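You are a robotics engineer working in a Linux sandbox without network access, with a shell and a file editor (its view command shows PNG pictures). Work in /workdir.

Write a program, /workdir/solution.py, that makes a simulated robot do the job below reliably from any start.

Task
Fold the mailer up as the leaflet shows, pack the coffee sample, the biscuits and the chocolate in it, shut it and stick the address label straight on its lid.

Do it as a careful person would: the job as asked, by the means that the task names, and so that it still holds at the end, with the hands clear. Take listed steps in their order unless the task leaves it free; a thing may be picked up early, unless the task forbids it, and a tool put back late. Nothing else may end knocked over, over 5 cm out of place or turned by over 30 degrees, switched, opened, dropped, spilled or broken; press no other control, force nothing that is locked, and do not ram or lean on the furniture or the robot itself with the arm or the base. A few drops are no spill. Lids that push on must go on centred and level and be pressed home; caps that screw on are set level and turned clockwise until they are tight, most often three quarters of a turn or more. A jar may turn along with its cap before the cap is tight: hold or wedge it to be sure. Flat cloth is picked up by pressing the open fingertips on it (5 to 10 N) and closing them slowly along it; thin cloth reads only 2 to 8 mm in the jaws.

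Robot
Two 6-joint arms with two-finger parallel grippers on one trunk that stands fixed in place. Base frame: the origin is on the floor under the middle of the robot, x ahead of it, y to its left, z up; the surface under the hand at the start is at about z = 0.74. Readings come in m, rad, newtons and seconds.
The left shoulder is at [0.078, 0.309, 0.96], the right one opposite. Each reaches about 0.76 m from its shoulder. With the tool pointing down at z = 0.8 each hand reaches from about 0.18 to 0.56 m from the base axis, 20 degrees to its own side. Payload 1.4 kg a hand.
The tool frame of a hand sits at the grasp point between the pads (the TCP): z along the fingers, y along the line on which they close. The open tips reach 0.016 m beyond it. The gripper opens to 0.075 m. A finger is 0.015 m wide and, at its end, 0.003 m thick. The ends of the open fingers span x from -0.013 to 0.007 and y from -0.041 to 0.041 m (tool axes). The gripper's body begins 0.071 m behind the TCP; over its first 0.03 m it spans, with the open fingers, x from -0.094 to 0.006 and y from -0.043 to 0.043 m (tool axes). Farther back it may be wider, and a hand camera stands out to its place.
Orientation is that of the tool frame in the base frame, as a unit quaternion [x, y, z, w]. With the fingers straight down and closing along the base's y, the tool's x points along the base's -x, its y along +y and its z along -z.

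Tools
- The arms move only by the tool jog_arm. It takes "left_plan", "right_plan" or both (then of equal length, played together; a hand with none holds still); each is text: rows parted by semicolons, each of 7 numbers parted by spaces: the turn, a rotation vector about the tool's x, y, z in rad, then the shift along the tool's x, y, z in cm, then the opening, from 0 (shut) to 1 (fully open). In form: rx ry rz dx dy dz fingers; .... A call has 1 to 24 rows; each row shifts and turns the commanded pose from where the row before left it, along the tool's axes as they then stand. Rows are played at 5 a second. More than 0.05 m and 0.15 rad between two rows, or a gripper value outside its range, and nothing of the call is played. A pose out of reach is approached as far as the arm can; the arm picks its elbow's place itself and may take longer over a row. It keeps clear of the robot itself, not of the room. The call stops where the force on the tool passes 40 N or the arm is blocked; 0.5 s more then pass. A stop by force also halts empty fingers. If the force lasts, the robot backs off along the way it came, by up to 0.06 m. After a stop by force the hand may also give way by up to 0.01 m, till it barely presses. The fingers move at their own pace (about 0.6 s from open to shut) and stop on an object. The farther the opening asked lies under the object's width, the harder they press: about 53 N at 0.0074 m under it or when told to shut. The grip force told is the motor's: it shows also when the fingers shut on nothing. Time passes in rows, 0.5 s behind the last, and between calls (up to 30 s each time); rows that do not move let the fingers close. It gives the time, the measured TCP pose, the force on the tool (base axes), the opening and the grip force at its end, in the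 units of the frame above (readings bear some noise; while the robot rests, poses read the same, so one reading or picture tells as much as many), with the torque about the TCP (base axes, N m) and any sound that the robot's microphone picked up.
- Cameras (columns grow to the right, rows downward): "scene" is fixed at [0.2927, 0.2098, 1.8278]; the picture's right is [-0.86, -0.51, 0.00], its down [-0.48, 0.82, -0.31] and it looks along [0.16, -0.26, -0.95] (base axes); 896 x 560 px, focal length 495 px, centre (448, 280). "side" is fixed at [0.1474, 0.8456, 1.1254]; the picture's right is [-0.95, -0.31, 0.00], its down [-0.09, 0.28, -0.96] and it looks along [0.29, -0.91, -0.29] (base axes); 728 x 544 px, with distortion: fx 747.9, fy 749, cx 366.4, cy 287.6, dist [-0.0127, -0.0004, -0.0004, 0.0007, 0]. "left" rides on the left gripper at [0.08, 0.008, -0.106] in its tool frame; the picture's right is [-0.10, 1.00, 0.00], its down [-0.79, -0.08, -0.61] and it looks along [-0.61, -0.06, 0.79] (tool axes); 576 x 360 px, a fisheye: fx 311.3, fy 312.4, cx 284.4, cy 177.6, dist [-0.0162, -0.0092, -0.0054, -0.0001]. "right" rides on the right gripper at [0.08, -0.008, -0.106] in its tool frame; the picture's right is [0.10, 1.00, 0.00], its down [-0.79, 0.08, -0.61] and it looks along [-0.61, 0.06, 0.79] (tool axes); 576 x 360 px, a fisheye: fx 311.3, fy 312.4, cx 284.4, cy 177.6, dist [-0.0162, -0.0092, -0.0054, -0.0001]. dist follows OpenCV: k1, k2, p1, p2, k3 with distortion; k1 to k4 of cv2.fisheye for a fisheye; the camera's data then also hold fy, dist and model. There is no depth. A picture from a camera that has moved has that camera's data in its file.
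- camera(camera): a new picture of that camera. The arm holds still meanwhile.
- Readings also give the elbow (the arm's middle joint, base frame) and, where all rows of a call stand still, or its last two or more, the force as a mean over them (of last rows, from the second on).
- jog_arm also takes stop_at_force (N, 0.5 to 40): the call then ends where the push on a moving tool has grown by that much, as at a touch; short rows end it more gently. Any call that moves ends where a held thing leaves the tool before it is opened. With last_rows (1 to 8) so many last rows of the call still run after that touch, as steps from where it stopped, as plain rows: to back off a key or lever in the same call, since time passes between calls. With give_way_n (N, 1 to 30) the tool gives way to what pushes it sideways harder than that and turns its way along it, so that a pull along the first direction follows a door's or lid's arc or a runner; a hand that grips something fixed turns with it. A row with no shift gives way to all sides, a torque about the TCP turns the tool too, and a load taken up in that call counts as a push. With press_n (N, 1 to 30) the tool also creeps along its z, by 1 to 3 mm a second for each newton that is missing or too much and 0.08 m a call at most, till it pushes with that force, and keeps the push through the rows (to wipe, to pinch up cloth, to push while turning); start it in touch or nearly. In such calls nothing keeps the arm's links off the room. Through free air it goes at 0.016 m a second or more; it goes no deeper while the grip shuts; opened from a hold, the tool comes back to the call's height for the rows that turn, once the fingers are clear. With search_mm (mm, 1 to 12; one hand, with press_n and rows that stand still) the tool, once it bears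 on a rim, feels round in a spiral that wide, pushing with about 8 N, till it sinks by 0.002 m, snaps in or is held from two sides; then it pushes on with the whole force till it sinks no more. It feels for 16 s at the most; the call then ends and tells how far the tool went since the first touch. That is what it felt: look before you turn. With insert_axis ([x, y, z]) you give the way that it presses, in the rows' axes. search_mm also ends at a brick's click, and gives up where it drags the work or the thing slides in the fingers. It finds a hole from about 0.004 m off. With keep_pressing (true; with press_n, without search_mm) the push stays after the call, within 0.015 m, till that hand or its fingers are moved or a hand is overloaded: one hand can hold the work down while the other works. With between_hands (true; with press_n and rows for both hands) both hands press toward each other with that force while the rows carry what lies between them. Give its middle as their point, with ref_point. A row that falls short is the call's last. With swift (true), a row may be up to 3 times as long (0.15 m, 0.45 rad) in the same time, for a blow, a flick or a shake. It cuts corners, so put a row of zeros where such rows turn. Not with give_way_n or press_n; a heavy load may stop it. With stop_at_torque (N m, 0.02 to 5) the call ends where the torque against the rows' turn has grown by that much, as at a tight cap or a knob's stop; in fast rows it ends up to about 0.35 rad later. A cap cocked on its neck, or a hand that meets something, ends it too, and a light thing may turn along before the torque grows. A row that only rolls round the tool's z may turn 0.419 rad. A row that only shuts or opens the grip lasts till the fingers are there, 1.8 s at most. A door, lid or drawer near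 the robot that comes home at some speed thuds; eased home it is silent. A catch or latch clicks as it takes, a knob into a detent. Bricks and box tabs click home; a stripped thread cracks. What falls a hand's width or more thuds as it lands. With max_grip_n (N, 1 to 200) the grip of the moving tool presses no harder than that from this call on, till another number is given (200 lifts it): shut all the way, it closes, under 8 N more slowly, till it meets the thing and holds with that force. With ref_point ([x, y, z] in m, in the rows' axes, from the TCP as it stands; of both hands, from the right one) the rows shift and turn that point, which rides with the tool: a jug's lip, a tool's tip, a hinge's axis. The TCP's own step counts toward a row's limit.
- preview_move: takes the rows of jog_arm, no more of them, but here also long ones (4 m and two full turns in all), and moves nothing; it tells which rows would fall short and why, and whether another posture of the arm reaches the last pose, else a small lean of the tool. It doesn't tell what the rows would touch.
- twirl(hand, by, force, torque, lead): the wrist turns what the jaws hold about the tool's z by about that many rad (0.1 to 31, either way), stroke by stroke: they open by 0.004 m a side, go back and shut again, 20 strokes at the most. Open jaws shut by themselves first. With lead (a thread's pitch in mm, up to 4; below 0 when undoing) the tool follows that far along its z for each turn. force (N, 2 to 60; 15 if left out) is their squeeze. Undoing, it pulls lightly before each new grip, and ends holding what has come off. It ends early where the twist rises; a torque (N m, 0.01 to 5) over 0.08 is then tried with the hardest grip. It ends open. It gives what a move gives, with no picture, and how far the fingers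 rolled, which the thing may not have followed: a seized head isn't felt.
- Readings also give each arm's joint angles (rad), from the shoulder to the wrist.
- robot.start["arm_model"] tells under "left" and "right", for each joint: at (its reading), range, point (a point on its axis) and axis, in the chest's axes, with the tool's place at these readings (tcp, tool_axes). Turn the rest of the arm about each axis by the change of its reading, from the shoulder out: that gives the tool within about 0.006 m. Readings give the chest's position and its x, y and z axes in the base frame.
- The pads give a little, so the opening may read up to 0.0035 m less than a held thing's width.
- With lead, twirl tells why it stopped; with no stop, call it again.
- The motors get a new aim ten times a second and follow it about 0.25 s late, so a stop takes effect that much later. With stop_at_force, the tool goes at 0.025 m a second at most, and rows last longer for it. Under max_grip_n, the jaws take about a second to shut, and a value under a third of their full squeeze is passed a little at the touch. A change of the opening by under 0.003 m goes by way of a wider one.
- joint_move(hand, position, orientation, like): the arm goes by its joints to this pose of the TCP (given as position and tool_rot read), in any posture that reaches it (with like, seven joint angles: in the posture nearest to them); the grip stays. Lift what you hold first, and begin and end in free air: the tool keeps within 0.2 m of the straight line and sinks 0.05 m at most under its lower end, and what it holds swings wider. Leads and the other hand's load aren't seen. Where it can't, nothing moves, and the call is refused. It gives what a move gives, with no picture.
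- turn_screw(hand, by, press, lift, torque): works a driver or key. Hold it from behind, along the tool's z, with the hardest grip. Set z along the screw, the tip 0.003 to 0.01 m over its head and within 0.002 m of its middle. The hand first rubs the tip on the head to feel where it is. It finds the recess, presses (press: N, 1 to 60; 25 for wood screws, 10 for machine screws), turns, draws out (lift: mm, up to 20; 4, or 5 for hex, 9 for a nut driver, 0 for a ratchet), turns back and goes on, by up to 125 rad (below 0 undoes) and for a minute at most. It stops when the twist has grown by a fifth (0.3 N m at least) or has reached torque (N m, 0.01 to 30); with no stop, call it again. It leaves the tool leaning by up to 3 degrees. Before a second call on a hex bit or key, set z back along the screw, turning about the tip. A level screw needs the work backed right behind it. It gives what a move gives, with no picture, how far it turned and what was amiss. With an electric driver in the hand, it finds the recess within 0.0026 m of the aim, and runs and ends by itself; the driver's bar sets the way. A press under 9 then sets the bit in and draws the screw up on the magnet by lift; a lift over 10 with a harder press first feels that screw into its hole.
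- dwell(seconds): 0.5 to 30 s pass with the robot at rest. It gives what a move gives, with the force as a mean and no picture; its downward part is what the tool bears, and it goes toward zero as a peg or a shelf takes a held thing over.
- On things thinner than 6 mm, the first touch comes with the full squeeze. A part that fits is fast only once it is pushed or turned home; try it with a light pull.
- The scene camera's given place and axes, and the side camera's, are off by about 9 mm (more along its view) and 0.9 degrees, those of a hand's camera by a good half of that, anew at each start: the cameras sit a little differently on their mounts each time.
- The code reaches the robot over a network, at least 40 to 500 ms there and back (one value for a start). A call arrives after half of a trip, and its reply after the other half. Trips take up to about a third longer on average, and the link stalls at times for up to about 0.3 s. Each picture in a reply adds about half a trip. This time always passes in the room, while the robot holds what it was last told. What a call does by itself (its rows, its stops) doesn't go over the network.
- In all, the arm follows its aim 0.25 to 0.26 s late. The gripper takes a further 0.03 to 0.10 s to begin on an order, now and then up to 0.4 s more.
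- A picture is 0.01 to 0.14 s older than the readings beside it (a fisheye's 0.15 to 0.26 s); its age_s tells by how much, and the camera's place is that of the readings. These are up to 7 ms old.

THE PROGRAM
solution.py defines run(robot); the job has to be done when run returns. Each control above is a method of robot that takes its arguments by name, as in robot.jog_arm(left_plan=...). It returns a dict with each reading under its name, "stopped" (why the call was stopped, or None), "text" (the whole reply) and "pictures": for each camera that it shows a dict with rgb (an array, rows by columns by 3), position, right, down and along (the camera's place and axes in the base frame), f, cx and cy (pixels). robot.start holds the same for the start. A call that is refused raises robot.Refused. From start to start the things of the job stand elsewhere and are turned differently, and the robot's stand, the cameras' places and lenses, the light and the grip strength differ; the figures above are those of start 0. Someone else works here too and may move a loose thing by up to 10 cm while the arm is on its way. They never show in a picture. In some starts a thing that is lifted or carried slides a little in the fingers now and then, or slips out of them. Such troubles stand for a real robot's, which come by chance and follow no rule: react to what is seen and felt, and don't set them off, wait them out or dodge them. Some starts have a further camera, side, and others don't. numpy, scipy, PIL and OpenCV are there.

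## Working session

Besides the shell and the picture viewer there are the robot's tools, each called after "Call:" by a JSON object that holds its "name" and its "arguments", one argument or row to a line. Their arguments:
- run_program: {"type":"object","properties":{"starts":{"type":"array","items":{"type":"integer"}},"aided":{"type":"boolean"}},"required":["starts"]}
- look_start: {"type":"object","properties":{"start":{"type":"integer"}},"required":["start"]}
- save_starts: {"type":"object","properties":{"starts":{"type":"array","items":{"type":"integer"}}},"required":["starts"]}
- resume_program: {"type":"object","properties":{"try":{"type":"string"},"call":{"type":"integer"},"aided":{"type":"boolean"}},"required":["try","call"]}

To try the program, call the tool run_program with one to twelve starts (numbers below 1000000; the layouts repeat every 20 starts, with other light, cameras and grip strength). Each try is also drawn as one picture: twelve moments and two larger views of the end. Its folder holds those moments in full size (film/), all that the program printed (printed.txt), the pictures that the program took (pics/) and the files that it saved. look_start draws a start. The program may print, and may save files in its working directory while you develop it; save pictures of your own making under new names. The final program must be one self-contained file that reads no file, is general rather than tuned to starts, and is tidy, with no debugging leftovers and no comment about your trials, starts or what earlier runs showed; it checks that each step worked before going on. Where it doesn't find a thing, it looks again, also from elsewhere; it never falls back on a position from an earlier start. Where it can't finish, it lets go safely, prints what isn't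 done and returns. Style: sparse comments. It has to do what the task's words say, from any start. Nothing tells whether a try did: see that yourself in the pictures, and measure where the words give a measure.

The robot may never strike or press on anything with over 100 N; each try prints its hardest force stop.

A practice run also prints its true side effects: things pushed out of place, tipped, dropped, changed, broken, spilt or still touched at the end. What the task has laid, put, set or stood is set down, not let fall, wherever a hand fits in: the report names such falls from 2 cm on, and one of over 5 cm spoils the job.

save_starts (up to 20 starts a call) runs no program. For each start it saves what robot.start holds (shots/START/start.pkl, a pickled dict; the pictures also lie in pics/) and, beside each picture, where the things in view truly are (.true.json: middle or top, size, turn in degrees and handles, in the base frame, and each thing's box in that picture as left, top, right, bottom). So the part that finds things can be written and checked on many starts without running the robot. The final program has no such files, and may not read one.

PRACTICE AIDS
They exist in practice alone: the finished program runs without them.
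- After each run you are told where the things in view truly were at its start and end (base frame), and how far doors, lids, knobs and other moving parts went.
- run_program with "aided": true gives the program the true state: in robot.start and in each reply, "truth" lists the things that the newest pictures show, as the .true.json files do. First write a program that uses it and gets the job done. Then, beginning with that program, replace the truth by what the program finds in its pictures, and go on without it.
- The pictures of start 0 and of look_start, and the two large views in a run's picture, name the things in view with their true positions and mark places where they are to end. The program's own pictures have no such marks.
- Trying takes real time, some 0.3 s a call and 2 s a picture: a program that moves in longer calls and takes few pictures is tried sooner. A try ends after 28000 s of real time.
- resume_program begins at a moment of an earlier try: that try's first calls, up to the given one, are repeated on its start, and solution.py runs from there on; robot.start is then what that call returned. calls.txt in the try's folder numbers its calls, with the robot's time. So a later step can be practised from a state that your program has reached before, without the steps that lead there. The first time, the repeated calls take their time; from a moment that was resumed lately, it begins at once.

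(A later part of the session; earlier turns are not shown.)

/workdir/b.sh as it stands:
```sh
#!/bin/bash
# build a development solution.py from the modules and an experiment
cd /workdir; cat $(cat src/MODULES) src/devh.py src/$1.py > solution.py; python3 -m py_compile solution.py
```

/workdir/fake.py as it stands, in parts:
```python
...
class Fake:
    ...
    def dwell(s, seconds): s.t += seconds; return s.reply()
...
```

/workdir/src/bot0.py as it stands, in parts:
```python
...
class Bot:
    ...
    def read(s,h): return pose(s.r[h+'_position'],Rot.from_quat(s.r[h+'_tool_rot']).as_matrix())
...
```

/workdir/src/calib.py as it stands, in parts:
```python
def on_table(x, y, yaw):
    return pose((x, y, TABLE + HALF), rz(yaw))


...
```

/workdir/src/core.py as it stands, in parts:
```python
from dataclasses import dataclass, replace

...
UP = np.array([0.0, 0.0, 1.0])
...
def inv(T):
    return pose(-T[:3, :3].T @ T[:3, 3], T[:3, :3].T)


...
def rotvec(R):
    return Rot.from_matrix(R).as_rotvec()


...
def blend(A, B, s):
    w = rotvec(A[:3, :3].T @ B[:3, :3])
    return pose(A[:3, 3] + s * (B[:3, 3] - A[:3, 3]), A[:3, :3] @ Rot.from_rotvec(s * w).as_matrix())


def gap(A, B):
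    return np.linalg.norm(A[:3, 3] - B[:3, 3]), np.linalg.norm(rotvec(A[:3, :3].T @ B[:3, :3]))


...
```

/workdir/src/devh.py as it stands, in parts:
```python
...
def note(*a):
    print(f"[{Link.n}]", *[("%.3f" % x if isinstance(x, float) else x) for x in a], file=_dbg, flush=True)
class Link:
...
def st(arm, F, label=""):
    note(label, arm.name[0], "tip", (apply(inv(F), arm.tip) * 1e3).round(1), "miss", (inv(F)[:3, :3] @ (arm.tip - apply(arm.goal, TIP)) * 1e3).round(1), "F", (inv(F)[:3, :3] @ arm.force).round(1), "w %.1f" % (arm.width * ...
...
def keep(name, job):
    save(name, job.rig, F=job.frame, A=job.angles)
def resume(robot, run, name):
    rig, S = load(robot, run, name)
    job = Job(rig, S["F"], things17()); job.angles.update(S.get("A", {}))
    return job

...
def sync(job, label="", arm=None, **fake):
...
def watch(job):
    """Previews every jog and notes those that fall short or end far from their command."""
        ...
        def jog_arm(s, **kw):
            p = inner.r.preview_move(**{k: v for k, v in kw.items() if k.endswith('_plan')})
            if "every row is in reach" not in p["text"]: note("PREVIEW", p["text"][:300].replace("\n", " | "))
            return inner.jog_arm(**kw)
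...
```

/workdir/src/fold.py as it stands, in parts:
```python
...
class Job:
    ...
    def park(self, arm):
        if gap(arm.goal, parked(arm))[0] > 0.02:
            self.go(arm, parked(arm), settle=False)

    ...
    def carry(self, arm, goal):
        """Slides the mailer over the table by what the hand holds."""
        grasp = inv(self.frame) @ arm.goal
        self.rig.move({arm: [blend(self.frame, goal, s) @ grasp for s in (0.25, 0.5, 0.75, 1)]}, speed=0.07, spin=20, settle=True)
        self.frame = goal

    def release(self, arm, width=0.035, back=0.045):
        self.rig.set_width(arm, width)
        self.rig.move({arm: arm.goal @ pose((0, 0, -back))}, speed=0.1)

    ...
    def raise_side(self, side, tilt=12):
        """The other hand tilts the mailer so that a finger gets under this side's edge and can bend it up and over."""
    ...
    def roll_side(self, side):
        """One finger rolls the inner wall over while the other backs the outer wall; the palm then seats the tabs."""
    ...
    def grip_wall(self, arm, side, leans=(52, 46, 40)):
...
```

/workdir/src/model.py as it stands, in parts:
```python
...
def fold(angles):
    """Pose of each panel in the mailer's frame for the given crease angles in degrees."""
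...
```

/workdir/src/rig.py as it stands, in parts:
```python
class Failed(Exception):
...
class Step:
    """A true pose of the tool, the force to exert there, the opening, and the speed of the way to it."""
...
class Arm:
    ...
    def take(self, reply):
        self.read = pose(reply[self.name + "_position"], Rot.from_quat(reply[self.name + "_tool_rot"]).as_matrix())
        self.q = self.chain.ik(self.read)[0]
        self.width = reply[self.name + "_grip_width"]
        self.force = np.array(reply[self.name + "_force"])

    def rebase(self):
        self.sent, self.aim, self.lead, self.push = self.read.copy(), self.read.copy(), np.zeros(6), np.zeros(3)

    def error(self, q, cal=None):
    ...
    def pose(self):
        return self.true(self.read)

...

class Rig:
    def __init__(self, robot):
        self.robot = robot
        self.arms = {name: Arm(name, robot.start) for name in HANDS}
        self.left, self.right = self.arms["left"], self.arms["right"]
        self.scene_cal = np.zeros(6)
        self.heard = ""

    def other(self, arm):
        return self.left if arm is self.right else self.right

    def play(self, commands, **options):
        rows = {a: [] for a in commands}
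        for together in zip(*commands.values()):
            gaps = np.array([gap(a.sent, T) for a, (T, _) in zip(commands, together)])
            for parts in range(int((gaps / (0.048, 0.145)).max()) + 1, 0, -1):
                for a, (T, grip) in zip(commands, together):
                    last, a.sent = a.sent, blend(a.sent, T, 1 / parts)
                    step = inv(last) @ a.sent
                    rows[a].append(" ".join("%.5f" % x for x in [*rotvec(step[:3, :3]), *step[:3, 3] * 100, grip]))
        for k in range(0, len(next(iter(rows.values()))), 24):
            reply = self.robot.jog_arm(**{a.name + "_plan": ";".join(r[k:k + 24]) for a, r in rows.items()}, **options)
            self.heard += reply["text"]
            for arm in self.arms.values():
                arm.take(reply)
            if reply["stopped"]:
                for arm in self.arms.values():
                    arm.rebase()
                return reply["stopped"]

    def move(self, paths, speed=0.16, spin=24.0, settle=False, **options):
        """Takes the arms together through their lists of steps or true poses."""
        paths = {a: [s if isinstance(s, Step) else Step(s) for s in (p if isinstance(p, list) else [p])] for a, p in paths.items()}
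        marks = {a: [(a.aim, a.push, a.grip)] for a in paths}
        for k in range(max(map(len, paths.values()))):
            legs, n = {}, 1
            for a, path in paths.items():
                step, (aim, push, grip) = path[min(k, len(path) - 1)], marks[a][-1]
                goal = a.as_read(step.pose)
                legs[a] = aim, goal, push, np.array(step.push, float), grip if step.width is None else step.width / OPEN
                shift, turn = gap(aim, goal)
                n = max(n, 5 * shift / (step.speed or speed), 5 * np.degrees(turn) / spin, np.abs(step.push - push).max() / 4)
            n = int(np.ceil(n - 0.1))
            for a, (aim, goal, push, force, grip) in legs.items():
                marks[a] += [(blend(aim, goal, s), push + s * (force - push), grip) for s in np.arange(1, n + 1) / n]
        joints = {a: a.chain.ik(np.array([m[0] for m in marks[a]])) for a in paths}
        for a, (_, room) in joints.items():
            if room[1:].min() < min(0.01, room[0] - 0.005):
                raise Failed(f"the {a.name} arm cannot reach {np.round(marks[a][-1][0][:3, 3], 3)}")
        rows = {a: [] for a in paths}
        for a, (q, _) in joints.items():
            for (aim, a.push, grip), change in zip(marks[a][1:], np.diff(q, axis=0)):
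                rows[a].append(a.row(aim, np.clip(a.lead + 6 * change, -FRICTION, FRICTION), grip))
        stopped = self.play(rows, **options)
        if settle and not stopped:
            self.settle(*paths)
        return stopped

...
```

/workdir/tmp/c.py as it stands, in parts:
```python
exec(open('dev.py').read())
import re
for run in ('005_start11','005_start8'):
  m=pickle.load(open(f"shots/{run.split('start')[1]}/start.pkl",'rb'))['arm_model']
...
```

```bash
cd /workdir; cat src/fold.py
```

```text
def heading(d):
    return np.degrees(np.arctan2(d[1], d[0]))


def pad(turn, width, side):
    """The end of the inner pad of that finger which stands toward the given direction."""
    return vec(0.001, np.sign(turn[:, 1] @ side) * width / 2, 0.016)


class Job:
    def __init__(self, rig, frame, things):
        self.rig, self.frame, self.things = rig, frame, things
        self.angles = dict.fromkeys(NAMES, 0.0)

    def blocks(self, angles={}, without=(), margin=0.005):
        card = card_blocks(self.frame, {**self.angles, **angles}, margin)
        return [TABLE_BLOCK, *self.things, *(b for b in card if b[0] not in without)]

    def touch(self, at, turn, tip=TIP, width=0.0, give=(0, 0, 0), push=(0, 0, 0), speed=None, angles={}, without=()):
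        """A touch given in the mailer's frame."""
        W = self.frame[:3, :3]
        return Touch(apply(self.frame, at), W @ turn, self.blocks(angles, without), vec(*tip), width, give, W @ push, speed, angles)

    def on(self, name, point, angles={}):
        """Where a point of the flat blank (mm) lies once the creases are bent."""
        return apply(fold({**self.angles, **angles})[NAMES.index(name)], vec(*point) / 1000)

    def clearance(self, arm, steps=None):
        other = self.rig.other(arm)
        return Clearance(arm, other, [Step(other.goal)] if steps is None else steps)

    def plan(self, arm, choices, others=None, supple=15.0):
        """The steps of the first choice of touches that has room, else of the one that lacks least."""
        best, clearance = None, self.clearance(arm, others)
        for k, touches in enumerate(choices):
            steps, (lack, what) = fit_path(clearance, touches, supple)
            if best is None or lack < best[0]:
                best, self.planned = (lack, what, steps, k), touches
            if lack < 0.002:
                break
        note("  plan", arm.name, "lack %.1f" % (best[0] * 1e3), best[1], "choice", best[3])
        if best[0] > 0.007:
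            raise Failed(f"the {arm.name} hand has no room ({best[1]})")
        return best[2]

    def go(self, arm, step, settle=True):
        step = step if isinstance(step, Step) else Step(step)
        self.let_go(arm)
        width = arm.grip * OPEN if step.width is None else step.width
        way = find_way(self.clearance(arm), step.pose, width, self.blocks(margin=0.012))
        if way is None:
            raise Failed(f"the {arm.name} hand has no free way")
        self.rig.move({arm: [Step(T, width=width) for T in way]}, speed=0.22, spin=32, settle=settle)

    def perform(self, arm, steps, speed=0.08):
        self.go(arm, steps[0])
        self.rig.move({arm: steps[1:]}, speed=speed, spin=30)

    def park(self, arm):
        if gap(arm.goal, parked(arm))[0] > 0.02:
            self.go(arm, parked(arm), settle=False)

    def hold(self, arm, spots, work, swept, force):
        """Presses the mailer down at one of the spots (u, v, opening), clear of the other hand's work."""
        def touches(u, v, width, web):
            path = [self.touch((u, v, z), tool(web, 10), TIP, width, (0, 40, 80)) for z in (0.03, 0.005)]
            path[1].blocks = swept
            return path

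        outward = heading(self.frame[:3, :3].T @ (self.frame[:3, 3] - arm.chain.point[0]))
        above, down = self.plan(arm, [touches(*spot, outward + turn) for spot in spots for turn in (0, 10)], work, 0.1)
        self.go(arm, above)
        corners = apply(down.pose, [(x, 0, 0.016) for x in (-0.0055, 0.0065)])
        T = pose((TABLE + 2 * HALF - corners[:, 2].min()) * UP) @ down.pose
        self.rig.move({arm: [Step(pose(0.004 * UP) @ T, speed=0.05), Step(T, -3 * UP, speed=0.007), Step(T, -force * UP)]})
        arm.holding = down

    def work(self, arm, choices, spots, force=20):
        """Plans for one hand while the other holds the mailer down, and brings both to their places."""
        other = self.rig.other(arm)
        steps = self.plan(arm, choices, [])
        swept = list({b[1].tobytes(): b for t in self.planned for b in self.blocks(t.angles) + self.blocks()}.values())
        held = other.holding and any(np.linalg.norm(apply(inv(self.frame), other.tip)[:2] - s[:2]) < 0.012 for s in spots)
        if held:
            T = other.holding.pose
            stay = Touch(apply(T, TIP), T[:3, :3], swept, TIP, other.holding.width, (0, 0, 0))
            held = fit_path(self.clearance(other, steps), [stay])[1][0] < 0.004
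        if not held:
            self.park(other)
        self.go(arm, steps[0])
        if not held:
            self.hold(other, spots, steps, swept, force)
        return steps[1:]

    def let_go(self, arm, rise=0.025):
        if arm.holding:
            self.rig.move({arm: [Step(arm.goal), Step(pose(rise * UP) @ arm.goal)]}, speed=0.08)
            arm.holding = None

    def pinch_ear(self, arm, side, to=None):
        """Takes a standing back ear between the fingers, so that it could turn the back wall to an angle."""
        name, now = f"{side} back ear", self.angles["back"]
        point = (90, SIDES[side] * 119, 0)
        turns = [] if to is None else list(np.linspace(now, to, 7)[1:])

        def touches(lean):
            turn, at = tool(0, lean), self.on(name, point)
            path = [self.touch(at - d * turn[:, 2], turn, width=0.04) for d in (0.04, 0.0)]
            return path + [self.touch(self.on(name, point, {"back": a}), tool(0, lean + a - now), push=-7 * UP,
                                      angles={"back": a}, without=(name,)) for a in turns]

        steps = self.plan(arm, map(touches, (10, 20, 0, 30) if to is None else min(52 - to + now, 10) + vec(0, 4, -5, 8)))
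        self.perform(arm, steps[:2])
        self.rig.settle(arm, within=0.0015)
        self.rig.set_width(arm, 0)
        note("  pinched", arm.width)
        return steps[2:]

    def swing_back_wall(self, arm, to):
        hinge = self.frame @ pose((0.059, 0, 0))
        grasp, now = inv(hinge) @ arm.goal, self.angles["back"]
        path = [Step(hinge @ pose(0 * UP, rot((0, -1, 0), a - now)) @ grasp, -4 * UP) for a in np.linspace(now, to, 5)[1:]]
        self.rig.move({arm: path}, speed=0.06, spin=25)
        self.angles["back"] = to

    def carry(self, arm, goal):
        """Slides the mailer over the table by what the hand holds."""
        grasp = inv(self.frame) @ arm.goal
        self.rig.move({arm: [blend(self.frame, goal, s) @ grasp for s in (0.25, 0.5, 0.75, 1)]}, speed=0.07, spin=20, settle=True)
        self.frame = goal

    def release(self, arm, width=0.035, back=0.045):
        self.rig.set_width(arm, width)
        self.rig.move({arm: arm.goal @ pose((0, 0, -back))}, speed=0.1)

    def lift_edge(self, arm, name, hinge, out, radius, to, spots, lift=3.0, flat=True):
        """Raises a panel by pressing a corner of one pad against its free edge and following its arc."""
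        hinge, out = vec(*hinge), vec(*out)
        axis, edge = np.cross(out, UP), hinge + radius * out
        lean, force, width = (8, 4 + lift, 0.045) if flat else (18, lift, 0.045)

        def touches(web, tilt):
            turn = tool(web, lean, heading(-out)) @ rot((0, 1, 0), tilt)
            turn = rz(4 * np.sign(tilt * turn[:, 0] @ np.cross(out, UP))) @ turn
            kw = dict(turn=turn, tip=pad(turn, width, out) - vec(0.0055 * np.sign(tilt), 0, 0), width=width)
            path = [self.touch(edge + 0.007 * out + z * UP, speed=0.04, **kw) for z in (0.025, 0.005)]
            kw.update(without=(name,))
            for gap, down, inward, speed in ((6, 5, 0, 0.006), (6, 2, 0, 0.01), (-3, 2, 3, 0.006), (-3, 9, 3, 0.01),
                                             (-1, 5, force + 1, 0.003), (0, 0, force, 0.001))[:6 if flat else 3]:
                path.append(self.touch(edge + gap / 1000 * out, push=-down * UP - inward * out, speed=speed, **kw))
            for a in np.linspace(0, to, 6)[1:]:
                R = rot(axis, a)
                push = R @ (min(a / 20, 1) * lift * UP - force * out)
                path.append(self.touch(hinge + radius * R @ out, push=push, speed=0.015 if flat else 0.04, angles={name: a}, **kw))
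            return path + [self.touch(hinge + radius * R @ out + 0.02 * out, angles={name: 0.5 * to}, **kw)]

        steps = self.work(arm, (touches(web, tilt) for tilt in (-4, -14, 6, -24, 16) for web in self.webs(arm, out)), spots)
        self.rig.move({arm: steps}, speed=0.08)
        self.angles[name] = 0.5 * to - 4

    def webs(self, arm, out):
        """The two headings of the webs for closing along a direction, the easier first."""
        natural = heading(self.frame[:3, :3].T @ (self.frame[:3, 3] - arm.chain.point[0]))
        return sorted(heading(out) + vec(90, -90), key=lambda web: abs(wrap(web - natural)))

    def fold_over(self, arm, name, hinge, out, radius, edge, spots, carried=(), seconds=0.5, force=3.0, press=10, lean=40, rolls=((0, 0),)):
        """Gets under a raised panel, lays it right over and presses the crease."""
        hinge, out = vec(*hinge), vec(*out)
        axis, start = np.cross(out, UP), self.angles[name]

        def touches(web, roll, aside):
            def turn(a):
                late = np.interp(a, (30, 110), (0, 1))
                return rot(-out, aside * late) @ tool(web + roll * late, np.interp(a, (35, 135), (lean, 12)), heading(-out))

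            def along(a, push=0, shown=None):
                R = rot(axis, a)
                at = hinge + R @ (radius * out - 0.004 * UP)
                return self.touch(at, turn(a), push=R @ UP * push, angles={name: shown or a}, give=(15, 20, 30), without=(name, *carried))

            path = [self.touch(hinge + r * out + z * UP, turn(0), give=(15, 20, 30), without=(name,) * (r < edge))
                    for r, z in ((edge + 0.012, 0.03), (edge + 0.008, 0.006), (radius + 0.006, 0.005))]
            path += [along(a, force) for a in (max(start, 20), 45, 65, 85, 110)]
            path += [replace(along(a), push=self.frame[:3, :3] @ (-force * out - down * UP)) for a, down in ((130, 1), (150, 3), (165, 6), (172, press))]
            return path + [along(a, 0, max(a, 95)) for a in (150, 120, 90, 70)]

        steps = self.work(arm, (touches(web, *roll) for roll in rolls for web in self.webs(arm, out)), spots)
        self.rig.move({arm: steps[:-4]}, speed=0.07, spin=30)
        self.rig.robot.dwell(seconds=seconds)
        self.rig.move({arm: steps[-4:]}, speed=0.1, spin=30)
        self.angles[name] = 95.0

    def sweep_ear(self, arm, side, spots, to=168, seconds=0.5):
        """Swings a front ear of the standing wall inward with the closed fingers."""
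        name, s = f"{side} front ear", SIDES[side]

        def along(a, radius=42, off=6, height=14, force=0.0, shown=None):
            angles = {"front": min(self.angles["front"], 92), name: a}
            at, face = (self.on(name, (-59 - height, s * (90 + radius), z - off), angles) for z in (0, 1))
            turn = tool(s * np.interp(a, (0, 170), (45, 0)), np.interp(a, (0, 90, 170), (32, 18, 0)), -s * min(a, 90) * 0.7)
            return self.touch(at, turn, give=(15, 20, 50), push=force * unit(face - at), angles={**angles, name: shown or a})

        now = self.angles[name]
        path = [along(now, off=18, height=height) for height in (85, 14)]
        path += [along(a, force=2) for a in np.linspace(now + 10, to, 9)]
        path += [along(a, shown=max(a, 88)) for a in (140, 110, 80)] + [along(80, off=12, height=85, shown=88)]
        steps = self.work(arm, [path], spots, 18)
        self.rig.move({arm: steps[:-4]}, speed=0.07, spin=30)
        self.rig.robot.dwell(seconds=seconds)
        self.rig.move({arm: steps[-4:]}, speed=0.1, spin=30)
        self.angles[name] = 88.0

    def side_touch(self, side, outer, roll, radius, off, aside, width, finger, force=0.0, give=(10, 12, 0), shift=(0, 0), free=False, lean=20, u=-5):
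        """A pad's end (finger 1: the inner one) at a place on a side's inner wall."""
        s, parts = SIDES[side], [f"{side} {part}" for part in ("outer", "top", "inner")]
        angles = dict(zip(parts, (outer, min(0.8 * roll, 90), roll - min(0.8 * roll, 90))))
        p, face = (self.on(parts[2], (u, s * (171.3 + radius), z - off), angles) for z in (0, 1))
        swing, inward = rot((1, 0, 0), -s * aside), vec(0, -s, 0)
        turn = swing @ tool(0, lean)
        at = p - (shift[0] * swing @ UP + shift[1] * inward) / 1000
        return self.touch(at, turn, pad(turn, width, finger * inward), width, give, force * unit(face - p), angles=angles, without=() if free else parts)

    def roll_of(self, side):
        return self.angles[f"{side} outer"], self.angles[f"{side} top"] + self.angles[f"{side} inner"]

    def raise_side(self, side, tilt=12):
        """The other hand tilts the mailer so that a finger gets under this side's edge and can bend it up and over."""
        arm, s, flat = self.rig.arms[side], SIDES[side], self.frame
        other, (start, bent) = self.rig.other(arm), self.roll_of(side)
        pivot, grasp = vec(0, -s * 0.0932, -HALF), inv(flat) @ other.goal
        path, holds = [], []
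        for outer, roll, shift, share in ((0, 0, (-12, 18), 1), (0, 0, (28, 16), 1), (0, 0, (28, 0), 1),
                                          (13, 10, (28, -2), 0.5), (31, 10, (28, -2), 0), (max(35, 50 - start), 10, (28, -2), 0)):
            self.frame = flat @ pose(pivot, rot((1, 0, 0), s * share * tilt)) @ pose(-pivot)
            path.append(self.side_touch(side, start + outer, bent + roll, 68, 0, 22 + share * tilt, 0.055, -1, roll / 10, shift=shift, free=shift[1] > 0))
            holds.append((self.frame, Step(self.frame @ grasp, other.push)))
        self.frame = flat
        for outer, roll, aside, force in ((68, 15, 15, 1.5), (80, 15, 10, 1.5), (91, 25, 10, 1.5), (91, 55, 18, 1.5), (91, 88, 22, 1.5),
                                          (88, 60, 18, 0), (70, 48, 14, 0), (50, 40, 12, 0)):
            path.append(self.side_touch(side, outer, max(roll, bent), 40, 2, aside, 0.045, -1, force))
        path.append(self.side_touch(side, 48, 40, 95, 8, 12, 0.045, -1))
        steps = self.plan(arm, [path], [holds[0][1], holds[-1][1]])
        self.rig.move({other: holds[0][1]}, speed=0.05, spin=12, settle=True)
        self.frame = holds[0][0]
        self.go(arm, steps[0])
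        self.frame = flat
        self.rig.move({arm: steps[1:3]}, speed=0.05)
        self.rig.move({arm: steps[3:5], other: [hold for _, hold in holds[3:5]]}, speed=0.05, spin=12)
        self.rig.move({arm: steps[5:-4]}, speed=0.06)
        self.rig.move({arm: steps[-4:]}, speed=0.08)
        self.angles.update({f"{side} outer": 48, f"{side} top": 40, f"{side} inner": 2})

    def roll_side(self, side):
        """One finger rolls the inner wall over while the other backs the outer wall; the palm then seats the tabs."""
        arm, (start, bent) = self.rig.arms[side], self.roll_of(side)

        def touches(lean):
            kw = dict(finger=1, u=1.2 * lean - 29)
            path = [self.side_touch(side, start, bent, radius, 25, 15, 0.07, free=True, lean=lean, **kw) for radius in (85, 42)]
            for outer, roll, off in ((start + 5, bent, 4.5), (75, bent + 5, 4.5), (91, 60, 3.5), (91, 80, 2), (91, 100, 2)):
                path.append(self.side_touch(side, outer, max(roll, bent), 45, off, 15, 0.07, force=1.5, give=(6, 6, 0), lean=lean, **kw))
            for roll, radius, width, aside in ((115, 47, 0.06, 10), (135, 50, 0.05, 5), (152, 50, 0.038, 0), (168, 48, 0.025, 0), (180, 46, 0.014, 0)):
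                late = np.interp(roll, (100, 168), (lean, 40))
                path.append(self.side_touch(side, 90, roll, radius, 2, aside, width, force=2, give=(0, 0, 0), lean=late, **kw))
            return path

        steps = self.plan(arm, map(touches, (36, 30)))
        self.perform(arm, steps, 0.05)
        self.seat_tabs(arm, steps[-1].pose)
        self.angles.update({f"{side} {part}": 90.0 for part in ("outer", "top", "inner")})

    def seat_tabs(self, arm, above):
        rig = self.rig
        rig.heard = ""
        for _ in range(3):
            rig.set_width(arm, 0, max_grip_n=200)
            rig.set_width(arm, 0, max_grip_n=4)
            st(arm, self.frame, "upright")
            for depth, force in ((0.009, 8), (0.012, 13), (0.014, 17), (0.016, 21), (0.018, 25)):
                rig.move({arm: Step(pose(-depth * UP) @ above, -force * UP)}, speed=0.02)
                st(arm, self.frame, "seat")
                if arm.force[2] > (20 if rig.heard.count("click") >= 2 else 28):
                    break
            rig.move({arm: Step(pose(-0.009 * UP) @ above)})
            if rig.heard.count("click") >= 2:
                break
        rig.set_width(arm, 0.03, max_grip_n=200)
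        rig.move({arm: pose(0.06 * UP) @ above}, speed=0.1)

    def grip_wall(self, arm, side, leans=(52, 46, 40)):
        def touches(lean):
            at = vec(0.0012 * lean - 0.032, SIDES[side] * 0.0897, 0)
            return [self.touch(at + z * UP, tool(0, lean), width=0.04) for z in (0.09, 0.042)]

        self.perform(arm, self.plan(arm, map(touches, leans)))
        self.rig.settle(arm, within=0.0015)
        self.rig.set_width(arm, 0)
        note("  gripped", arm.width)
```

```bash
cd /workdir; cat src/calib.py src/devh.py src/x2.py; cat fake.py; cat d.sh
```

```text
def on_table(x, y, yaw):
    return pose((x, y, TABLE + HALF), rz(yaw))


def heading_of(T):
    return np.degrees(np.arctan2(T[1, 0], T[0, 0]))


def find_blank(view):
    """The flat blank's frame in a picture of the whole table, by matching its outline."""
    step, lo, hi = 0.005, vec(-0.15, -0.75), vec(0.95, 0.7)
    a, b = np.meshgrid(np.arange(lo[0], hi[0], step), np.arange(lo[1], hi[1], step), indexing="ij")
    top = sample(view.clean, view.project(np.stack([a, b, 0 * a + TABLE], -1)))
    wood = np.nanmedian(top[(a > 0.2) & (a < 0.7) & (np.abs(b) < 0.5)])
    card = np.nan_to_num(np.clip((top - wood - 0.12) / 0.08, -1, 1)).astype(np.float32)
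    best = (-np.inf, None)
    for yaw in range(-60, 61, 3):
        mask = np.zeros((141, 141), np.uint8)
        for _, _, _, pts in PANELS.values():
            cv2.fillPoly(mask, [np.round((pts @ rz(yaw)[:2, :2].T / step)[:, ::-1] + 70).astype(np.int32)], 1)
        template = 2.0 * mask - cv2.dilate(mask, np.ones((9, 9), np.uint8))
        score = cv2.matchTemplate(card, template.astype(np.float32), cv2.TM_CCORR) / np.abs(template).sum()
        i, j = np.unravel_index(score.argmax(), score.shape)
        if score[i, j] > best[0]:
            best = (score[i, j], on_table(*(lo + step * vec(i + 70, j + 70)), yaw))
    return best[1] if best[0] > 0.4 else None


def locate_camera(view, frame, loose):
    """The camera's pose in the flat blank's frame and its covariance, or None."""
    best = None
    for turn in (0, -6, 6, -12, 12) if loose else (0,):
        guess = inv(frame) @ view.T
        guess[:3, :3] = rz(turn) @ guess[:3, :3]
        reaches = (36, 30, 24, 16, 10, 6, 4, 3) if loose else (16, 10, 6, 4, 3)
        x, info, agree, seen = fit_outline([view], lambda x: ([guess @ twist(x)], {}), np.zeros(6), [0.02] * 3 + [0.06] * 3, reaches)
        if agree > max(100, 0.8 * seen):
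            floor = np.diag([0.0005] * 3 + [0.002] * 3) ** 2
            best = guess @ twist(x), 0.3 * np.linalg.inv(info + np.eye(6)) + floor
            break
    return best


def tip_points(width):
    return np.array([(0.0055, s * (width / 2 + 0.0012), 0.016) for s in (-1, 1)])


def find_tips(view):
    """Pixels of the two open fingertips in a hand's own picture, or None against a dark ground."""
    out = []
    for guess in view.project(apply(view.tool, tip_points(view.width)), view.told):
        x0, y0 = int(guess[0]) - 30, int(guess[1]) - 34
        roi = view.rgb[y0:y0 + 68, x0:x0 + 60].max(2).astype(np.float32)
        roi = cv2.resize(roi, None, fx=4, fy=4, interpolation=cv2.INTER_CUBIC)
        lo, hi = np.percentile(roi, (3, 55))
        _, label, stats, _ = cv2.connectedComponentsWithStats((roi < (lo + hi) / 2).astype(np.uint8))
        ys, xs = np.nonzero(label == 1 + np.argmax(stats[1:, 4]))
        end = xs[(ys >= ys.min() + 8) & (ys < ys.min() + 20)]
        if hi < 2.2 * lo or ys.min() < 4 or not len(end) or np.ptp(end) > 56:
            return None
        out.append((x0 + (end.mean() + 0.5) / 4 - 0.5, y0 + ys.min() / 4 - 0.5))
    return np.array(out)


def adjust(rig, frame, sights):
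    """Fits both arms, the scene camera and the blank's place to all sights of the blank so far."""
    n = len(CAL_SIGMA)
    part = {rig.left: slice(0, n), rig.right: slice(n, 2 * n), None: slice(2 * n, 2 * n + 6)}
    sigma = np.r_[CAL_SIGMA, CAL_SIGMA, 0.006, 0.006, 0.012, [0.01] * 3]
    x = np.r_[rig.left.cal, rig.right.cal, rig.scene_cal, frame[:2, 3], heading_of(frame)]
    whiten = [np.linalg.inv(np.linalg.cholesky(cov)) for _, _, cov in sights]
    tips = {}
    for view, _, _ in sights:
        if view.arm and view.tips is not None:
            tips.setdefault(view.arm, (view, []))[1].append(view.tips)

    def residuals(x):
        blank, r = on_table(*x[-3:]), [x[:-3] / sigma]
        for (view, seen, _), W in zip(sights, whiten):
            D = inv(blank @ seen) @ rig.placed(view, x[part[view.arm]])
            r.append(W @ np.r_[D[:3, 3], rotvec(D[:3, :3])])
        for arm, (view, found) in tips.items():
            px = view.project(apply(view.tool, tip_points(view.width)), view.told @ twist(x[part[arm]][12:18]))
            r.append((px - np.median(found, 0)).ravel() / 0.7)
        return np.concatenate(r)

    scale = np.r_[sigma, 0.02, 0.02, 2.0]
    for _ in range(3):
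        r = residuals(x)
        J = np.array([(residuals(x + d) - r) * 1000 for d in np.diag(scale) / 1000]).T
        x = x - scale * np.linalg.lstsq(J, r, rcond=None)[0]
    rig.left.cal, rig.right.cal, rig.scene_cal = x[part[rig.left]], x[part[rig.right]], x[part[None]]
    return on_table(*x[-3:]), np.sqrt(np.mean(residuals(x)[len(sigma):] ** 2))


def parked(arm):
    return pose((0.27, arm.side * 0.4, 0.99), tool(arm.side * 10))


def calibration_poses(arm, frame):
    """Varied poses from which the hand's camera sees the blank."""
    centre, base = apply(frame, (0.02, 0, 0)), arm.chain.point[0]
    poses = []
    for ahead, aside, height, lean, swing, roll in (
            (0.0, 0.03, 0.17, 15, 0, 0), (0.03, 0.09, 0.10, 5, 25, -25), (0.02, -0.01, 0.11, 40, -10, 10),
            (-0.01, 0.05, 0.12, 25, 35, 55), (0.05, 0.06, 0.12, 30, -30, -60), (0.0, 0.02, 0.09, 12, 0, 0)):
        p = centre + vec(ahead, arm.side * aside, height)
        p[0] = max(p[0], 0.31)
        heading = np.degrees(np.arctan2(p[1] - base[1], p[0] - base[0])) + arm.side * swing
        for _ in range(12):
            T = pose(p, tool(heading - arm.side * roll, lean, heading))
            if arm.room(T) > 0.15:
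                poses.append(T)
                break
            p = p + 0.015 * unit(np.r_[base[:2] - p[:2], 0])
    return poses


def calibrate(rig):
    """Uses the flat blank as a target to learn where the hands and cameras truly are."""
    for _ in range(3):
        rig.move({a: Step(parked(a), width=OPEN) for a in rig.arms.values()})
        view = rig.look()
        frame = find_blank(view)
        sight = None if frame is None else locate_camera(view, frame, False)
        if sight is None:
            continue
        sights = [(view, *sight)]
        frame, _ = adjust(rig, frame, sights)
        for arm in rig.arms.values():
            for T in calibration_poses(arm, frame):
                rig.move({arm: T})
                view = rig.look(arm)
                view.tips = find_tips(view)
                sight = locate_camera(view, frame, sum(v.arm is arm for v, _, _ in sights) < 3)
                if sight is not None:
                    sights.append((view, *sight))
                    frame, misfit = adjust(rig, frame, sights)
            rig.move({arm: parked(arm)})
        counts = [sum(v.arm is arm for v, _, _ in sights) for arm in rig.arms.values()]
        note("calibration", counts, misfit)
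        if min(counts) >= 4 and misfit < 2.0:
            return frame
    raise Failed("the flat mailer could not be found and measured")


import pickle, glob, os, sys, time, traceback
np.set_printoptions(suppress=True, linewidth=220, precision=3)
_dbg = open("dbg.txt", "w")
def note(*a):
    print(f"[{Link.n}]", *[("%.3f" % x if isinstance(x, float) else x) for x in a], file=_dbg, flush=True)
class Link:
    n = 0; truth = {}; last = None
    def __init__(s, robot): s.r = robot; s.start = robot.start; s.Refused = robot.Refused
    def __getattr__(s, name):
        def call(**kw):
            r = getattr(s.r, name)(**kw); Link.n += 1
            t = r.get("truth")
            if t: Link.truth = {x["name"]: x for x in t}
            if name != "camera": Link.last = r
            if r.get("stopped"): note("STOPPED", r["stopped"][:400])
            for l in r["text"].split("\n"):
                if l.split(":")[0] not in KNOWN and name != "camera" and not l.startswith(("left", "right", "chest", "stopped")): note("TEXT", l[:200])
            return r
        return call
KNOWN = {"time_s", "", "stops so far"}
def short(n): return "".join(w[0].upper() if w in ("left", "right") else w[:5] for w in n.split()[1:] if w != "wall")
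def tr(rig, label="", cams=("scene",), only=None):
    A = {}; m = None
    for c in cams:
        r = rig.robot.camera(camera=c)
        for n, t in Link.truth.items():
            if "now" in t: A[short(n)] = t["now"]
            if n == "mailer": m = t
    note(label, m and (m["centre"], m["yaw"] + 90, m["tilt"]), " ".join(f"{k}={v:.0f}" for k, v in sorted(A.items()) if abs(v) >= 0.7))
def st(arm, F, label=""):
    note(label, arm.name[0], "tip", (apply(inv(F), arm.tip) * 1e3).round(1), "miss", (inv(F)[:3, :3] @ (arm.tip - apply(arm.goal, TIP)) * 1e3).round(1), "F", (inv(F)[:3, :3] @ arm.force).round(1), "w %.1f" % (arm.width * 1e3))
def save(name, rig, **state):
    link, rig.robot = rig.robot, None; mv = rig.__dict__.pop('move', None)
    pickle.dump((Link.n, rig, state), open(f"ck_{name}.pkl", "wb"), protocol=4); rig.robot = link; note("CHECKPOINT", name)
    if mv: rig.move = mv
def load(robot, run, name):
    Link.n, rig, state = pickle.load(open(f"/workdir/runs/{run}/ck_{name}.pkl", "rb")); rig.robot = robot
    for a in rig.arms.values(): a.__dict__.setdefault('push', np.zeros(3)); a.__dict__.setdefault('holding', Step(pose(0.004*UP)@a.goal,width=a.width) if a.push[2]<-10 else None)
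    return rig, state
def run(robot):
    import types
    mod = types.ModuleType("sol"); sys.modules["sol"] = mod
    for k, v in list(globals().items()):
        if isinstance(v, type) and v.__module__ == __name__: v.__module__ = "sol"; setattr(mod, k, v)
    try: main(Link(robot))
    except Exception: note(traceback.format_exc()); print("CRASH")
def preview(rig, paths):
    kw = {}
    for a, Ts in paths.items():
        cur, rows = a.sent, []
        for T in Ts:
            T = a.as_read(T); s = inv(cur) @ T; cur = T
            rows.append(" ".join("%.5f" % x for x in [*rotvec(s[:3, :3]), *s[:3, 3] * 100, a.grip]))
        kw[a.name + "_plan"] = ";".join(rows)
    return rig.robot.r.preview_move(**kw)
VERBOSE = FAKE = False
def trace(t, tilt, lack, names):
    if VERBOSE:
        note("     key", t.at, "tilt", tilt, {n: round(float(l) * 1e3, 1) for n, l in zip(names, lack) if l > 0.0005})
def things17():
    return [block("board", pose((0.499, 0.298, 0.753), rz(-6)), rectangle(0.29, 0.16), 0.013, 0.012),
            block("feeder", pose((0.462, -0.367, 0.779), rz(-11)), rectangle(0.15, 0.12), 0.039, 0.018),
            block("leaflet", pose((0.75, -0.11, 0.87), rz(-6) @ rot((0, 1, 0), -62)), rectangle(0.3, 0.44), 0.004, 0.02)]
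def true_frame():
    m = Link.truth["mailer"]; return on_table(*m["centre"][:2], m["yaw"] + 90)
def keep(name, job):
    save(name, job.rig, F=job.frame, A=job.angles)
def resume(robot, run, name):
    rig, S = load(robot, run, name)
    job = Job(rig, S["F"], things17()); job.angles.update(S.get("A", {}))
    return job

PART = {"front wall": "front", "back wall": "back", "lid": "lid", "tuck flap": "tuck"}
for _s in SIDES: PART.update({f"{_s} outer wall": f"{_s} outer", f"{_s} wall top": f"{_s} top", f"{_s} inner wall": f"{_s} inner", f"{_s} lid wing": f"{_s} wing", f"{_s} front ear": f"{_s} front ear", f"{_s} back ear": f"{_s} back ear"})
OFF17 = pose((-0.014, 0.001, 0))
def sync(job, label="", arm=None, **fake):
    if FAKE:
        job.angles.update({k.replace("_", " "): v for k, v in fake.items()}); return
    A = {}
    for c in ("scene",) + ((arm.name,) if arm else ()) + (("side",) if SIDE else ()):
        job.rig.robot.camera(camera=c)
        for n, t in Link.truth.items():
            if "now" in t: A[PART.get(n[7:], n)] = t["now"]
            if n == "mailer": m = t; job.frame = OFF17 @ true_frame()
    job.angles.update({k: v for k, v in A.items() if k in NAMES})
    note(label, m["centre"], m["yaw"] + 90, m["tilt"], " ".join(f"{''.join(w[0].upper() if w in SIDES else w[:5] for w in k.split())}={v:.0f}" for k, v in sorted(A.items()) if abs(v) >= 1.5))
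SIDE = True
def stepwise(job, name, cams=()):
    """From now on, moves of more than 4 steps are made step by step, with readings."""
    rig = job.rig; move = type(rig).move
    def slow(paths, **kw):
        (arm, steps), = list(paths.items())[:1]
        if FAKE or not isinstance(steps, list) or len(steps) < 5 or not any(isinstance(s, Step) and np.any(s.push) for s in steps): return move(rig, paths, **kw)
        for k, s in enumerate(steps):
            if move(rig, {arm: s}, **kw): return "stopped"
            A = {}
            for c in (*cams, arm.name):
                rig.robot.camera(camera=c); A.update({PART.get(n[7:], n): t["now"] for n, t in Link.truth.items() if "now" in t})
            m = Link.truth.get("mailer", {})
            st(arm, job.frame, f"{k} {[A.get(n) for n in name]} {m.get('centre')} {m.get('yaw')} t{m.get('tilt')}")
    rig.move = slow
def watch(job):
    """Previews every jog and notes those that fall short or end far from their command."""
    rig = job.rig; inner = rig.robot
    if FAKE: return
    play = type(rig).play
    class P:
        def __getattr__(s, n): return getattr(inner, n)
        def jog_arm(s, **kw):
            p = inner.r.preview_move(**{k: v for k, v in kw.items() if k.endswith('_plan')})
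            if "every row is in reach" not in p["text"]: note("PREVIEW", p["text"][:300].replace("\n", " | "))
            return inner.jog_arm(**kw)
    rig.robot = P()
def main(robot):
    job=resume(robot,'053_start17','raised'); rig=job.rig
    L,R=rig.left,rig.right
    job.angles.update({'right outer':50,'right top':44,'right inner':2})
    watch(job)
    job.roll_side('right')
    st(R,job.frame)
# kinematic stand-in for the robot, to check plans offline:  python3 fake.py [start]
import sys, pickle, os, numpy as np, types
from scipy.spatial.transform import Rotation as Rot
os.chdir('/workdir/tmp')
sol = types.ModuleType('sol'); sys.modules['sol'] = sol
exec(compile(open('/workdir/solution.py').read(), 'solution.py', 'exec'), sol.__dict__)
class Fake:
    Refused = RuntimeError
    def __init__(s, start):
        s.start = pickle.load(open(f'/workdir/shots/{start}/start.pkl', 'rb')); s.t = 0; s.log = []
        s.T = {h: sol.pose(s.start[h + '_position'], Rot.from_quat(s.start[h + '_tool_rot']).as_matrix()) for h in sol.HANDS}
        s.w = {h: .075 for h in sol.HANDS}
    def reply(s):
        r = dict(stopped=None, text='')
        for h in sol.HANDS:
            T = s.rig.arms[h].aim
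            r.update({h + '_position': T[:3, 3], h + '_tool_rot': Rot.from_matrix(T[:3, :3]).as_quat(), h + '_grip_width': max(s.rig.arms[h].grip * .075, 0), h + '_force': np.zeros(3)})
        return r
    def jog_arm(s, **kw):
        for h in sol.HANDS:
            if h + '_plan' in kw:
                rows = np.array([r.split() for r in kw[h + '_plan'].split(';')], float)
                if np.linalg.norm(rows[:, :3], axis=1).max() > .15 or np.linalg.norm(rows[:, 3:6], axis=1).max() > 5: print('ROW TOO LONG', h, np.linalg.norm(rows[:, :3], axis=1).max(), np.linalg.norm(rows[:, 3:6], axis=1).max())
        s.t += len(rows) / 5 + .6
        return s.reply()
    def dwell(s, seconds): s.t += seconds; return s.reply()
    def camera(s, camera): return dict(pictures={camera: s.start["pictures"][camera]}, text="")
fake = Fake(int(sys.argv[1]) if len(sys.argv) > 1 else 17)
sol.FAKE = True
sol.note = lambda *a: print(*[("%.3f" % x if isinstance(x, float) else x) for x in a])
sol.tr = lambda *a, **k: None
sol.save = lambda *a, **k: None
_load = sol.load
def load(robot, run, name):
    rig, S = _load(robot, run, name); fake.rig = rig; return rig, S
sol.load = load
_init = sol.Rig.__init__
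def init(self, robot): _init(self, robot); fake.rig = self
sol.Rig.__init__ = init
sol.fake = fake
import time; t0 = time.time()
try: sol.main(fake)
finally: print('robot time %.0f s, cpu %.0f s' % (fake.t, time.time() - t0))
#!/bin/bash
cd /workdir; n=$(ls runs | tail -1 | cut -c1-3); for d in runs/${n}_*; do echo "== $d"; grep -v "plan .* lack [01]\.[0-9]" $d/dbg.txt | tail -n ${1:-60} | cut -c1-${2:-220}; done
```

```bash
cd /workdir; python3 - <<'E'
import re
s=open('src/rig.py').read()
old=s[s.index("    def play(self, commands"):s.index("    def move(self, paths")]
new='''    def play(self, commands, carrying=False, **options):
        """Plays lists of commanded poses and openings. Returns whether they ended at a touch that was asked for."""
        todo = list(zip(*commands.values()))
        while todo:
            rows, sent = [], [a.sent for a in commands]
            while todo and len(rows) < 24:
                parts = int((np.array([gap(S, T) for S, (T, _) in zip(sent, todo[0])]) / (0.048, 0.145)).max()) + 1
                rows.append([(blend(S, T, 1 / parts), grip) for S, (T, grip) in zip(sent, todo[0])])
                sent = [T for T, _ in rows[-1]]
                todo = todo[parts == 1:]
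            # A row that falls short would shift all later ones unnoticed.
            short = re.findall(r"fall short: row (\\d+)", self.robot.preview_move(**plans(commands, rows))["text"])
            rows = rows[:min(map(int, short)) - 1] if short else rows
            stopped = None
            if rows:
                reply = self.robot.jog_arm(**plans(commands, rows), **options)
                self.heard, stopped = self.heard + reply["text"], reply["stopped"]
                for arm, (T, _) in zip(commands, rows[-1]):
                    arm.sent = T
                for arm in self.arms.values():
                    arm.take(reply)
            if stopped and "left the tool" in stopped and not carrying and not short:
                others = {a: (a.sent, a.grip) for a in self.arms.values() if a not in commands}
                for arm in self.arms.values():
                    arm.sent = arm.read
                near = np.argmin([sum(gap(a.read, T)[0] for a, (T, _) in zip(commands, row)) for row in rows])
                todo = [(*row, *others.values()) for row in rows[near:] + todo]
                commands = [*commands, *others]
            elif stopped or short:
                for arm in self.arms.values() if stopped else commands:
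                    arm.rebase(None if stopped else arm.sent)
                if stopped and "stop_at_force" in options and "left the tool" not in stopped:
                    return True
                raise Failed(f"a move ended early: {stopped or 'the arm has no room'}")
        return False

'''
s=s.replace(old,new)
s=s.replace('''    def rebase(self):
        self.sent, self.aim, self.lead, self.push = self.read.copy(), self.read.copy(), np.zeros(6), np.zeros(3)
''','''    def rebase(self, sent=None):
        self.sent, self.aim, self.lead, self.push = self.read if sent is None else sent, self.read, np.zeros(6), np.zeros(3)
''')
s=s.replace('''class Rig:
''','''def plans(arms, rows):
    """The arguments of a call for rows that hold a commanded pose and an opening for each arm."""
    out = {}
    for arm, column in zip(arms, zip(*rows)):
        poses = [arm.sent] + [T for T, _ in column]
        steps = [inv(A) @ B for A, B in zip(poses, poses[1:])]
        numbers = [[*rotvec(T[:3, :3]), *T[:3, 3] * 100, grip] for T, (_, grip) in zip(steps, column)]
        out[arm.name + "_plan"] = ";".join(" ".join("%.5f" % x for x in row) for row in numbers)
    return out


class Rig:
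''')
open('src/rig.py','w').write(s)
c=open('src/core.py').read()
c=c.replace("from dataclasses import","import re\nfrom dataclasses import",1)
open('src/core.py','w').write(c)
f=open('src/fold.py').read()
old=f[f.index("            for depth, force in ((0.009, 8)"):f.index("            rig.move({arm: Step(pose(-0.009 * UP) @ above)})")]
new='''            for depth, force in ((0.009, 8), (0.012, 12)):
                rig.move({arm: Step(pose(-depth * UP) @ above, -force * UP)}, speed=0.02)
                st(arm, self.frame, "seat")
                if rig.heard.count("click") >= 2:
                    break
'''
f=f.replace(old,new)
open('src/fold.py','w').write(f)
k=open('fake.py').read()
k=k.replace("    def dwell(","    def preview_move(s, **kw): return dict(text='every row is in reach')\n    def dwell(")
open('fake.py','w').write(k)
d=open('src/devh.py').read()
d=d[:d.index("def watch(job)")]
d=d.replace('''            r = getattr(s.r, name)(**kw); Link.n += 1
''','''            r = getattr(s.r, name)(**kw)
            if name == "preview_move":
                if "every row is in reach" not in r["text"]: note("PREVIEW", r["text"][:300].replace("\\n", " | "))
                return r
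            Link.n += 1
''')
open('src/devh.py','w').write(d)
E
tail -5 runs/061_start17/calls.txt | cut -c1-150; grep -c . runs/061_start17/calls.txt; grep -c preview runs/061_start17/calls.txt; grep -h "left the tool" runs/05*/dbg.txt | head -2 | cut -c1-300; cat src/x4.py
```

```text
354 604.0 s jog_arm
355 604.2 s preview_move
356 605.4 s jog_arm
357 605.8 s preview_move
358 607.4 s jog_arm
358
14
[341] STOPPED stopped in row 1 (right hand): the held thing left the tool; the commanded pose is now the measured one
[342] STOPPED stopped in row 1 (right hand): the held thing left the tool; the commanded pose is now the measured one
def main(robot):
    job=resume(robot,'044_start17','held'); rig=job.rig
    L,R=rig.left,rig.right
    class P:
        T=R.sent.copy()
        def __getattr__(s,n): return getattr(robot,n)
        def jog_arm(s,**kw):
            if 'right_plan' in kw:
                rows=np.array([r.split() for r in kw['right_plan'].split(';')],float)
                out=[]
                for r in rows:
                    s.T=s.T@pose(r[3:6]/100,Rot.from_rotvec(r[:3]).as_matrix()); out.append(((apply(inv(job.frame),s.T[:3,3])*1e3).round().astype(int)[1:].tolist(),round(r[6]*75)))
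                print(out)
            return robot.jog_arm(**kw)
    rig.robot=P()
    job.roll_side('right')
```

```bash
cd /workdir; python3 - <<'E'
d=open('src/devh.py').read()
d=d.replace('''.replace("\\n", " | "))
                return r
''','''.replace("\\n", " | "))
                Link.n += 1
                return r
''')
open('src/devh.py','w').write(d)
s=open('src/rig.py').read()
s=s.replace("        todo = list(zip(*commands.values()))\n","        todo, spare = list(zip(*commands.values())), 0 if carrying else 4\n")
s=s.replace('''and not carrying and not short:
''','''and spare and not short:
                spare -= 1
''')
open('src/rig.py','w').write(s)
E
cat > src/x2.py <<'E'
def main(robot):
    job=resume(robot,'053_start17','raised'); rig=job.rig
    L,R=rig.left,rig.right
    job.angles.update({'right outer':50,'right top':44,'right inner':2})
    job.roll_side('right')
    job.release(L,0.03,0.06); job.park(L)
    sync(job,'right done',R)
    job.angles.update({'right outer':90,'right top':90,'right inner':90})
    keep('right',job)
    job.grip_wall(R,'right')
    job.carry(R,on_table(0.335,-0.04,0))
    rig.move({R:Step(R.goal,-7*UP)})
    keep('wall',job)
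    sync(job,'carried',R)
    job.raise_side('left')
    sync(job,'raised',L,left_outer=50,left_top=44,left_inner=2)
    keep('raised',job)
    job.roll_side('left')
    job.release(R,0.03,0.06); job.park(R); job.park(L)
    sync(job,'box')
    keep('box',job)
E
./b.sh x2; python3 fake.py | grep -v "seat\|upright" | tail -22 | cut -c1-200
```

```text
  plan right lack 0.5 right front ear choice 0
  plan right lack 0.0  choice 0
  gripped 0.000
  plan left lack 0.0  choice 0
  plan left lack 1.4 left front ear choice 0
robot time 90 s, cpu 13 s
```

Call:
{"name": "resume_program", "arguments": {
  "try": "053_start17",
  "call": 330,
  "aided": true
}}

```text
start 17: the program ran to its end; ended at 686 s after 115 calls; force stops 0; side effects: none; picture: runs/062_start17/film.png
truly, at the start (base frame, m): mailer middle [0.341, -0.033, 0.741], turned -101.0 degrees; coffee sample middle [0.593, 0.288, 0.756], turned 88.0 degrees; mailer inside top [0.345, -0.034, 0.743], turned -101.0 degrees; biscuits middle [0.499, 0.302, 0.756], turned 79.0 degrees; chocolate middle [0.407, 0.305, 0.756], turned 87.0 degrees; address label middle [0.436, -0.362, 0.815], turned -101.0 degrees; mailer right outer wall middle [0.317, -0.16, 0.741], turned to -0.0 degrees (shut 90.0, open 0.0); mailer right wall top middle [0.309, -0.198, 0.741], turned to 0.0 degrees (shut 90.0, open 0.0); mailer right front ear middle [0.228, -0.13, 0.741], turned to -0.0 degrees (shut 90.0, open 0.0); mailer right back ear middle [0.41, -0.165, 0.741], turned to 0.0 degrees (shut 90.0, open 0.0); mailer front wall middle [0.249, -0.015, 0.741], turned to 0.0 degrees (shut 90.0, open 0.0); mailer back wall middle [0.434, -0.051, 0.741], turned to -0.0 degrees (shut 90.0, open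 0.0); mailer right inner wall middle [0.302, -0.235, 0.741], turned to 0.0 degrees (shut 90.0, open 0.0); mailer right lid wing middle [0.504, -0.176, 0.741], turned to 0.0 degrees (shut 90.0, open 0.0); mailer left outer wall middle [0.366, 0.093, 0.741], turned to -0.0 degrees (shut 90.0, open 0.0); mailer lid middle [0.525, -0.069, 0.741], turned to -0.0 degrees (shut 90.0, open 0.0)
truly, at the end (base frame, m): mailer middle [0.345, -0.045, 0.741], turned -91.0 degrees; coffee sample middle [0.593, 0.288, 0.756], turned 88.0 degrees; mailer inside top [0.349, -0.045, 0.743], turned -91.0 degrees; biscuits middle [0.499, 0.302, 0.756], turned 79.0 degrees; chocolate middle [0.407, 0.305, 0.756], turned 87.0 degrees; address label middle [0.436, -0.362, 0.815], turned -101.0 degrees; mailer right wall top middle [0.344, -0.135, 0.813], turned to 80.6 degrees (shut 90.0, open 0.0); mailer right outer wall middle [0.344, -0.138, 0.777], turned to 89.6 degrees (shut 90.0, open 0.0); mailer right inner wall middle [0.344, -0.131, 0.779], turned to 98.8 degrees (shut 90.0, open 0.0); mailer left wall top middle [0.347, 0.045, 0.813], turned to 80.5 degrees (shut 90.0, open 0.0); mailer right front ear middle [0.308, -0.134, 0.778], turned to 89.5 degrees (shut 90.0, open 0.0); mailer right back ear middle [0.38, -0.136, 0.778], turned to 89.5 degrees (shut 90.0, open 0.0); mailer left inner wall middle [0.347, 0.042, 0.779], turned to 98.9 degrees (shut 90.0, open 0.0); mailer left outer wall middle [0.347, 0.049, 0.777], turned to 89.6 degrees (shut 90.0, open 0.0); mailer left back ear middle [0.384, 0.045, 0.778], turned to 89.5 degrees (shut 90.0, open 0.0); mailer left front ear middle [0.311, 0.046, 0.778], turned to 89.5 degrees (shut 90.0, open 0.0)
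truly, parts that move: mailer right outer wall turns from 90 (shut) to 0 (open) degrees: -0 at the start, -0 to 90.3 on the way, 89.6 at the end; mailer right wall top turns from 90 (shut) to 0 (open) degrees: 0 at the start, 0 to 94.2 on the way, 80.6 at the end; mailer right front ear turns from 90 (shut) to 0 (open) degrees: -0 at the start, -0 to 89.9 on the way, 89.5 at the end; mailer right back ear turns from 90 (shut) to 0 (open) degrees: 0 at the start, 0 to 91.7 on the way, 89.5 at the end; mailer front wall turns from 90 (shut) to 0 (open) degrees: 0 at the start, 0 to 91.1 on the way, 84.6 at the end; mailer back wall turns from 90 (shut) to 0 (open) degrees: -0 at the start, -0 to 86.3 on the way, 83.4 at the end; mailer right inner wall turns from 90 (shut) to 0 (open) degrees: 0 at the start, 0 to 111.5 on the way, 98.8 at the end; mailer right lid wing turns from 90 (shut) to 0 (open) degrees: 0 at the start, 0 to 0.2 on the way, 0.2 at the end
CRASH
```

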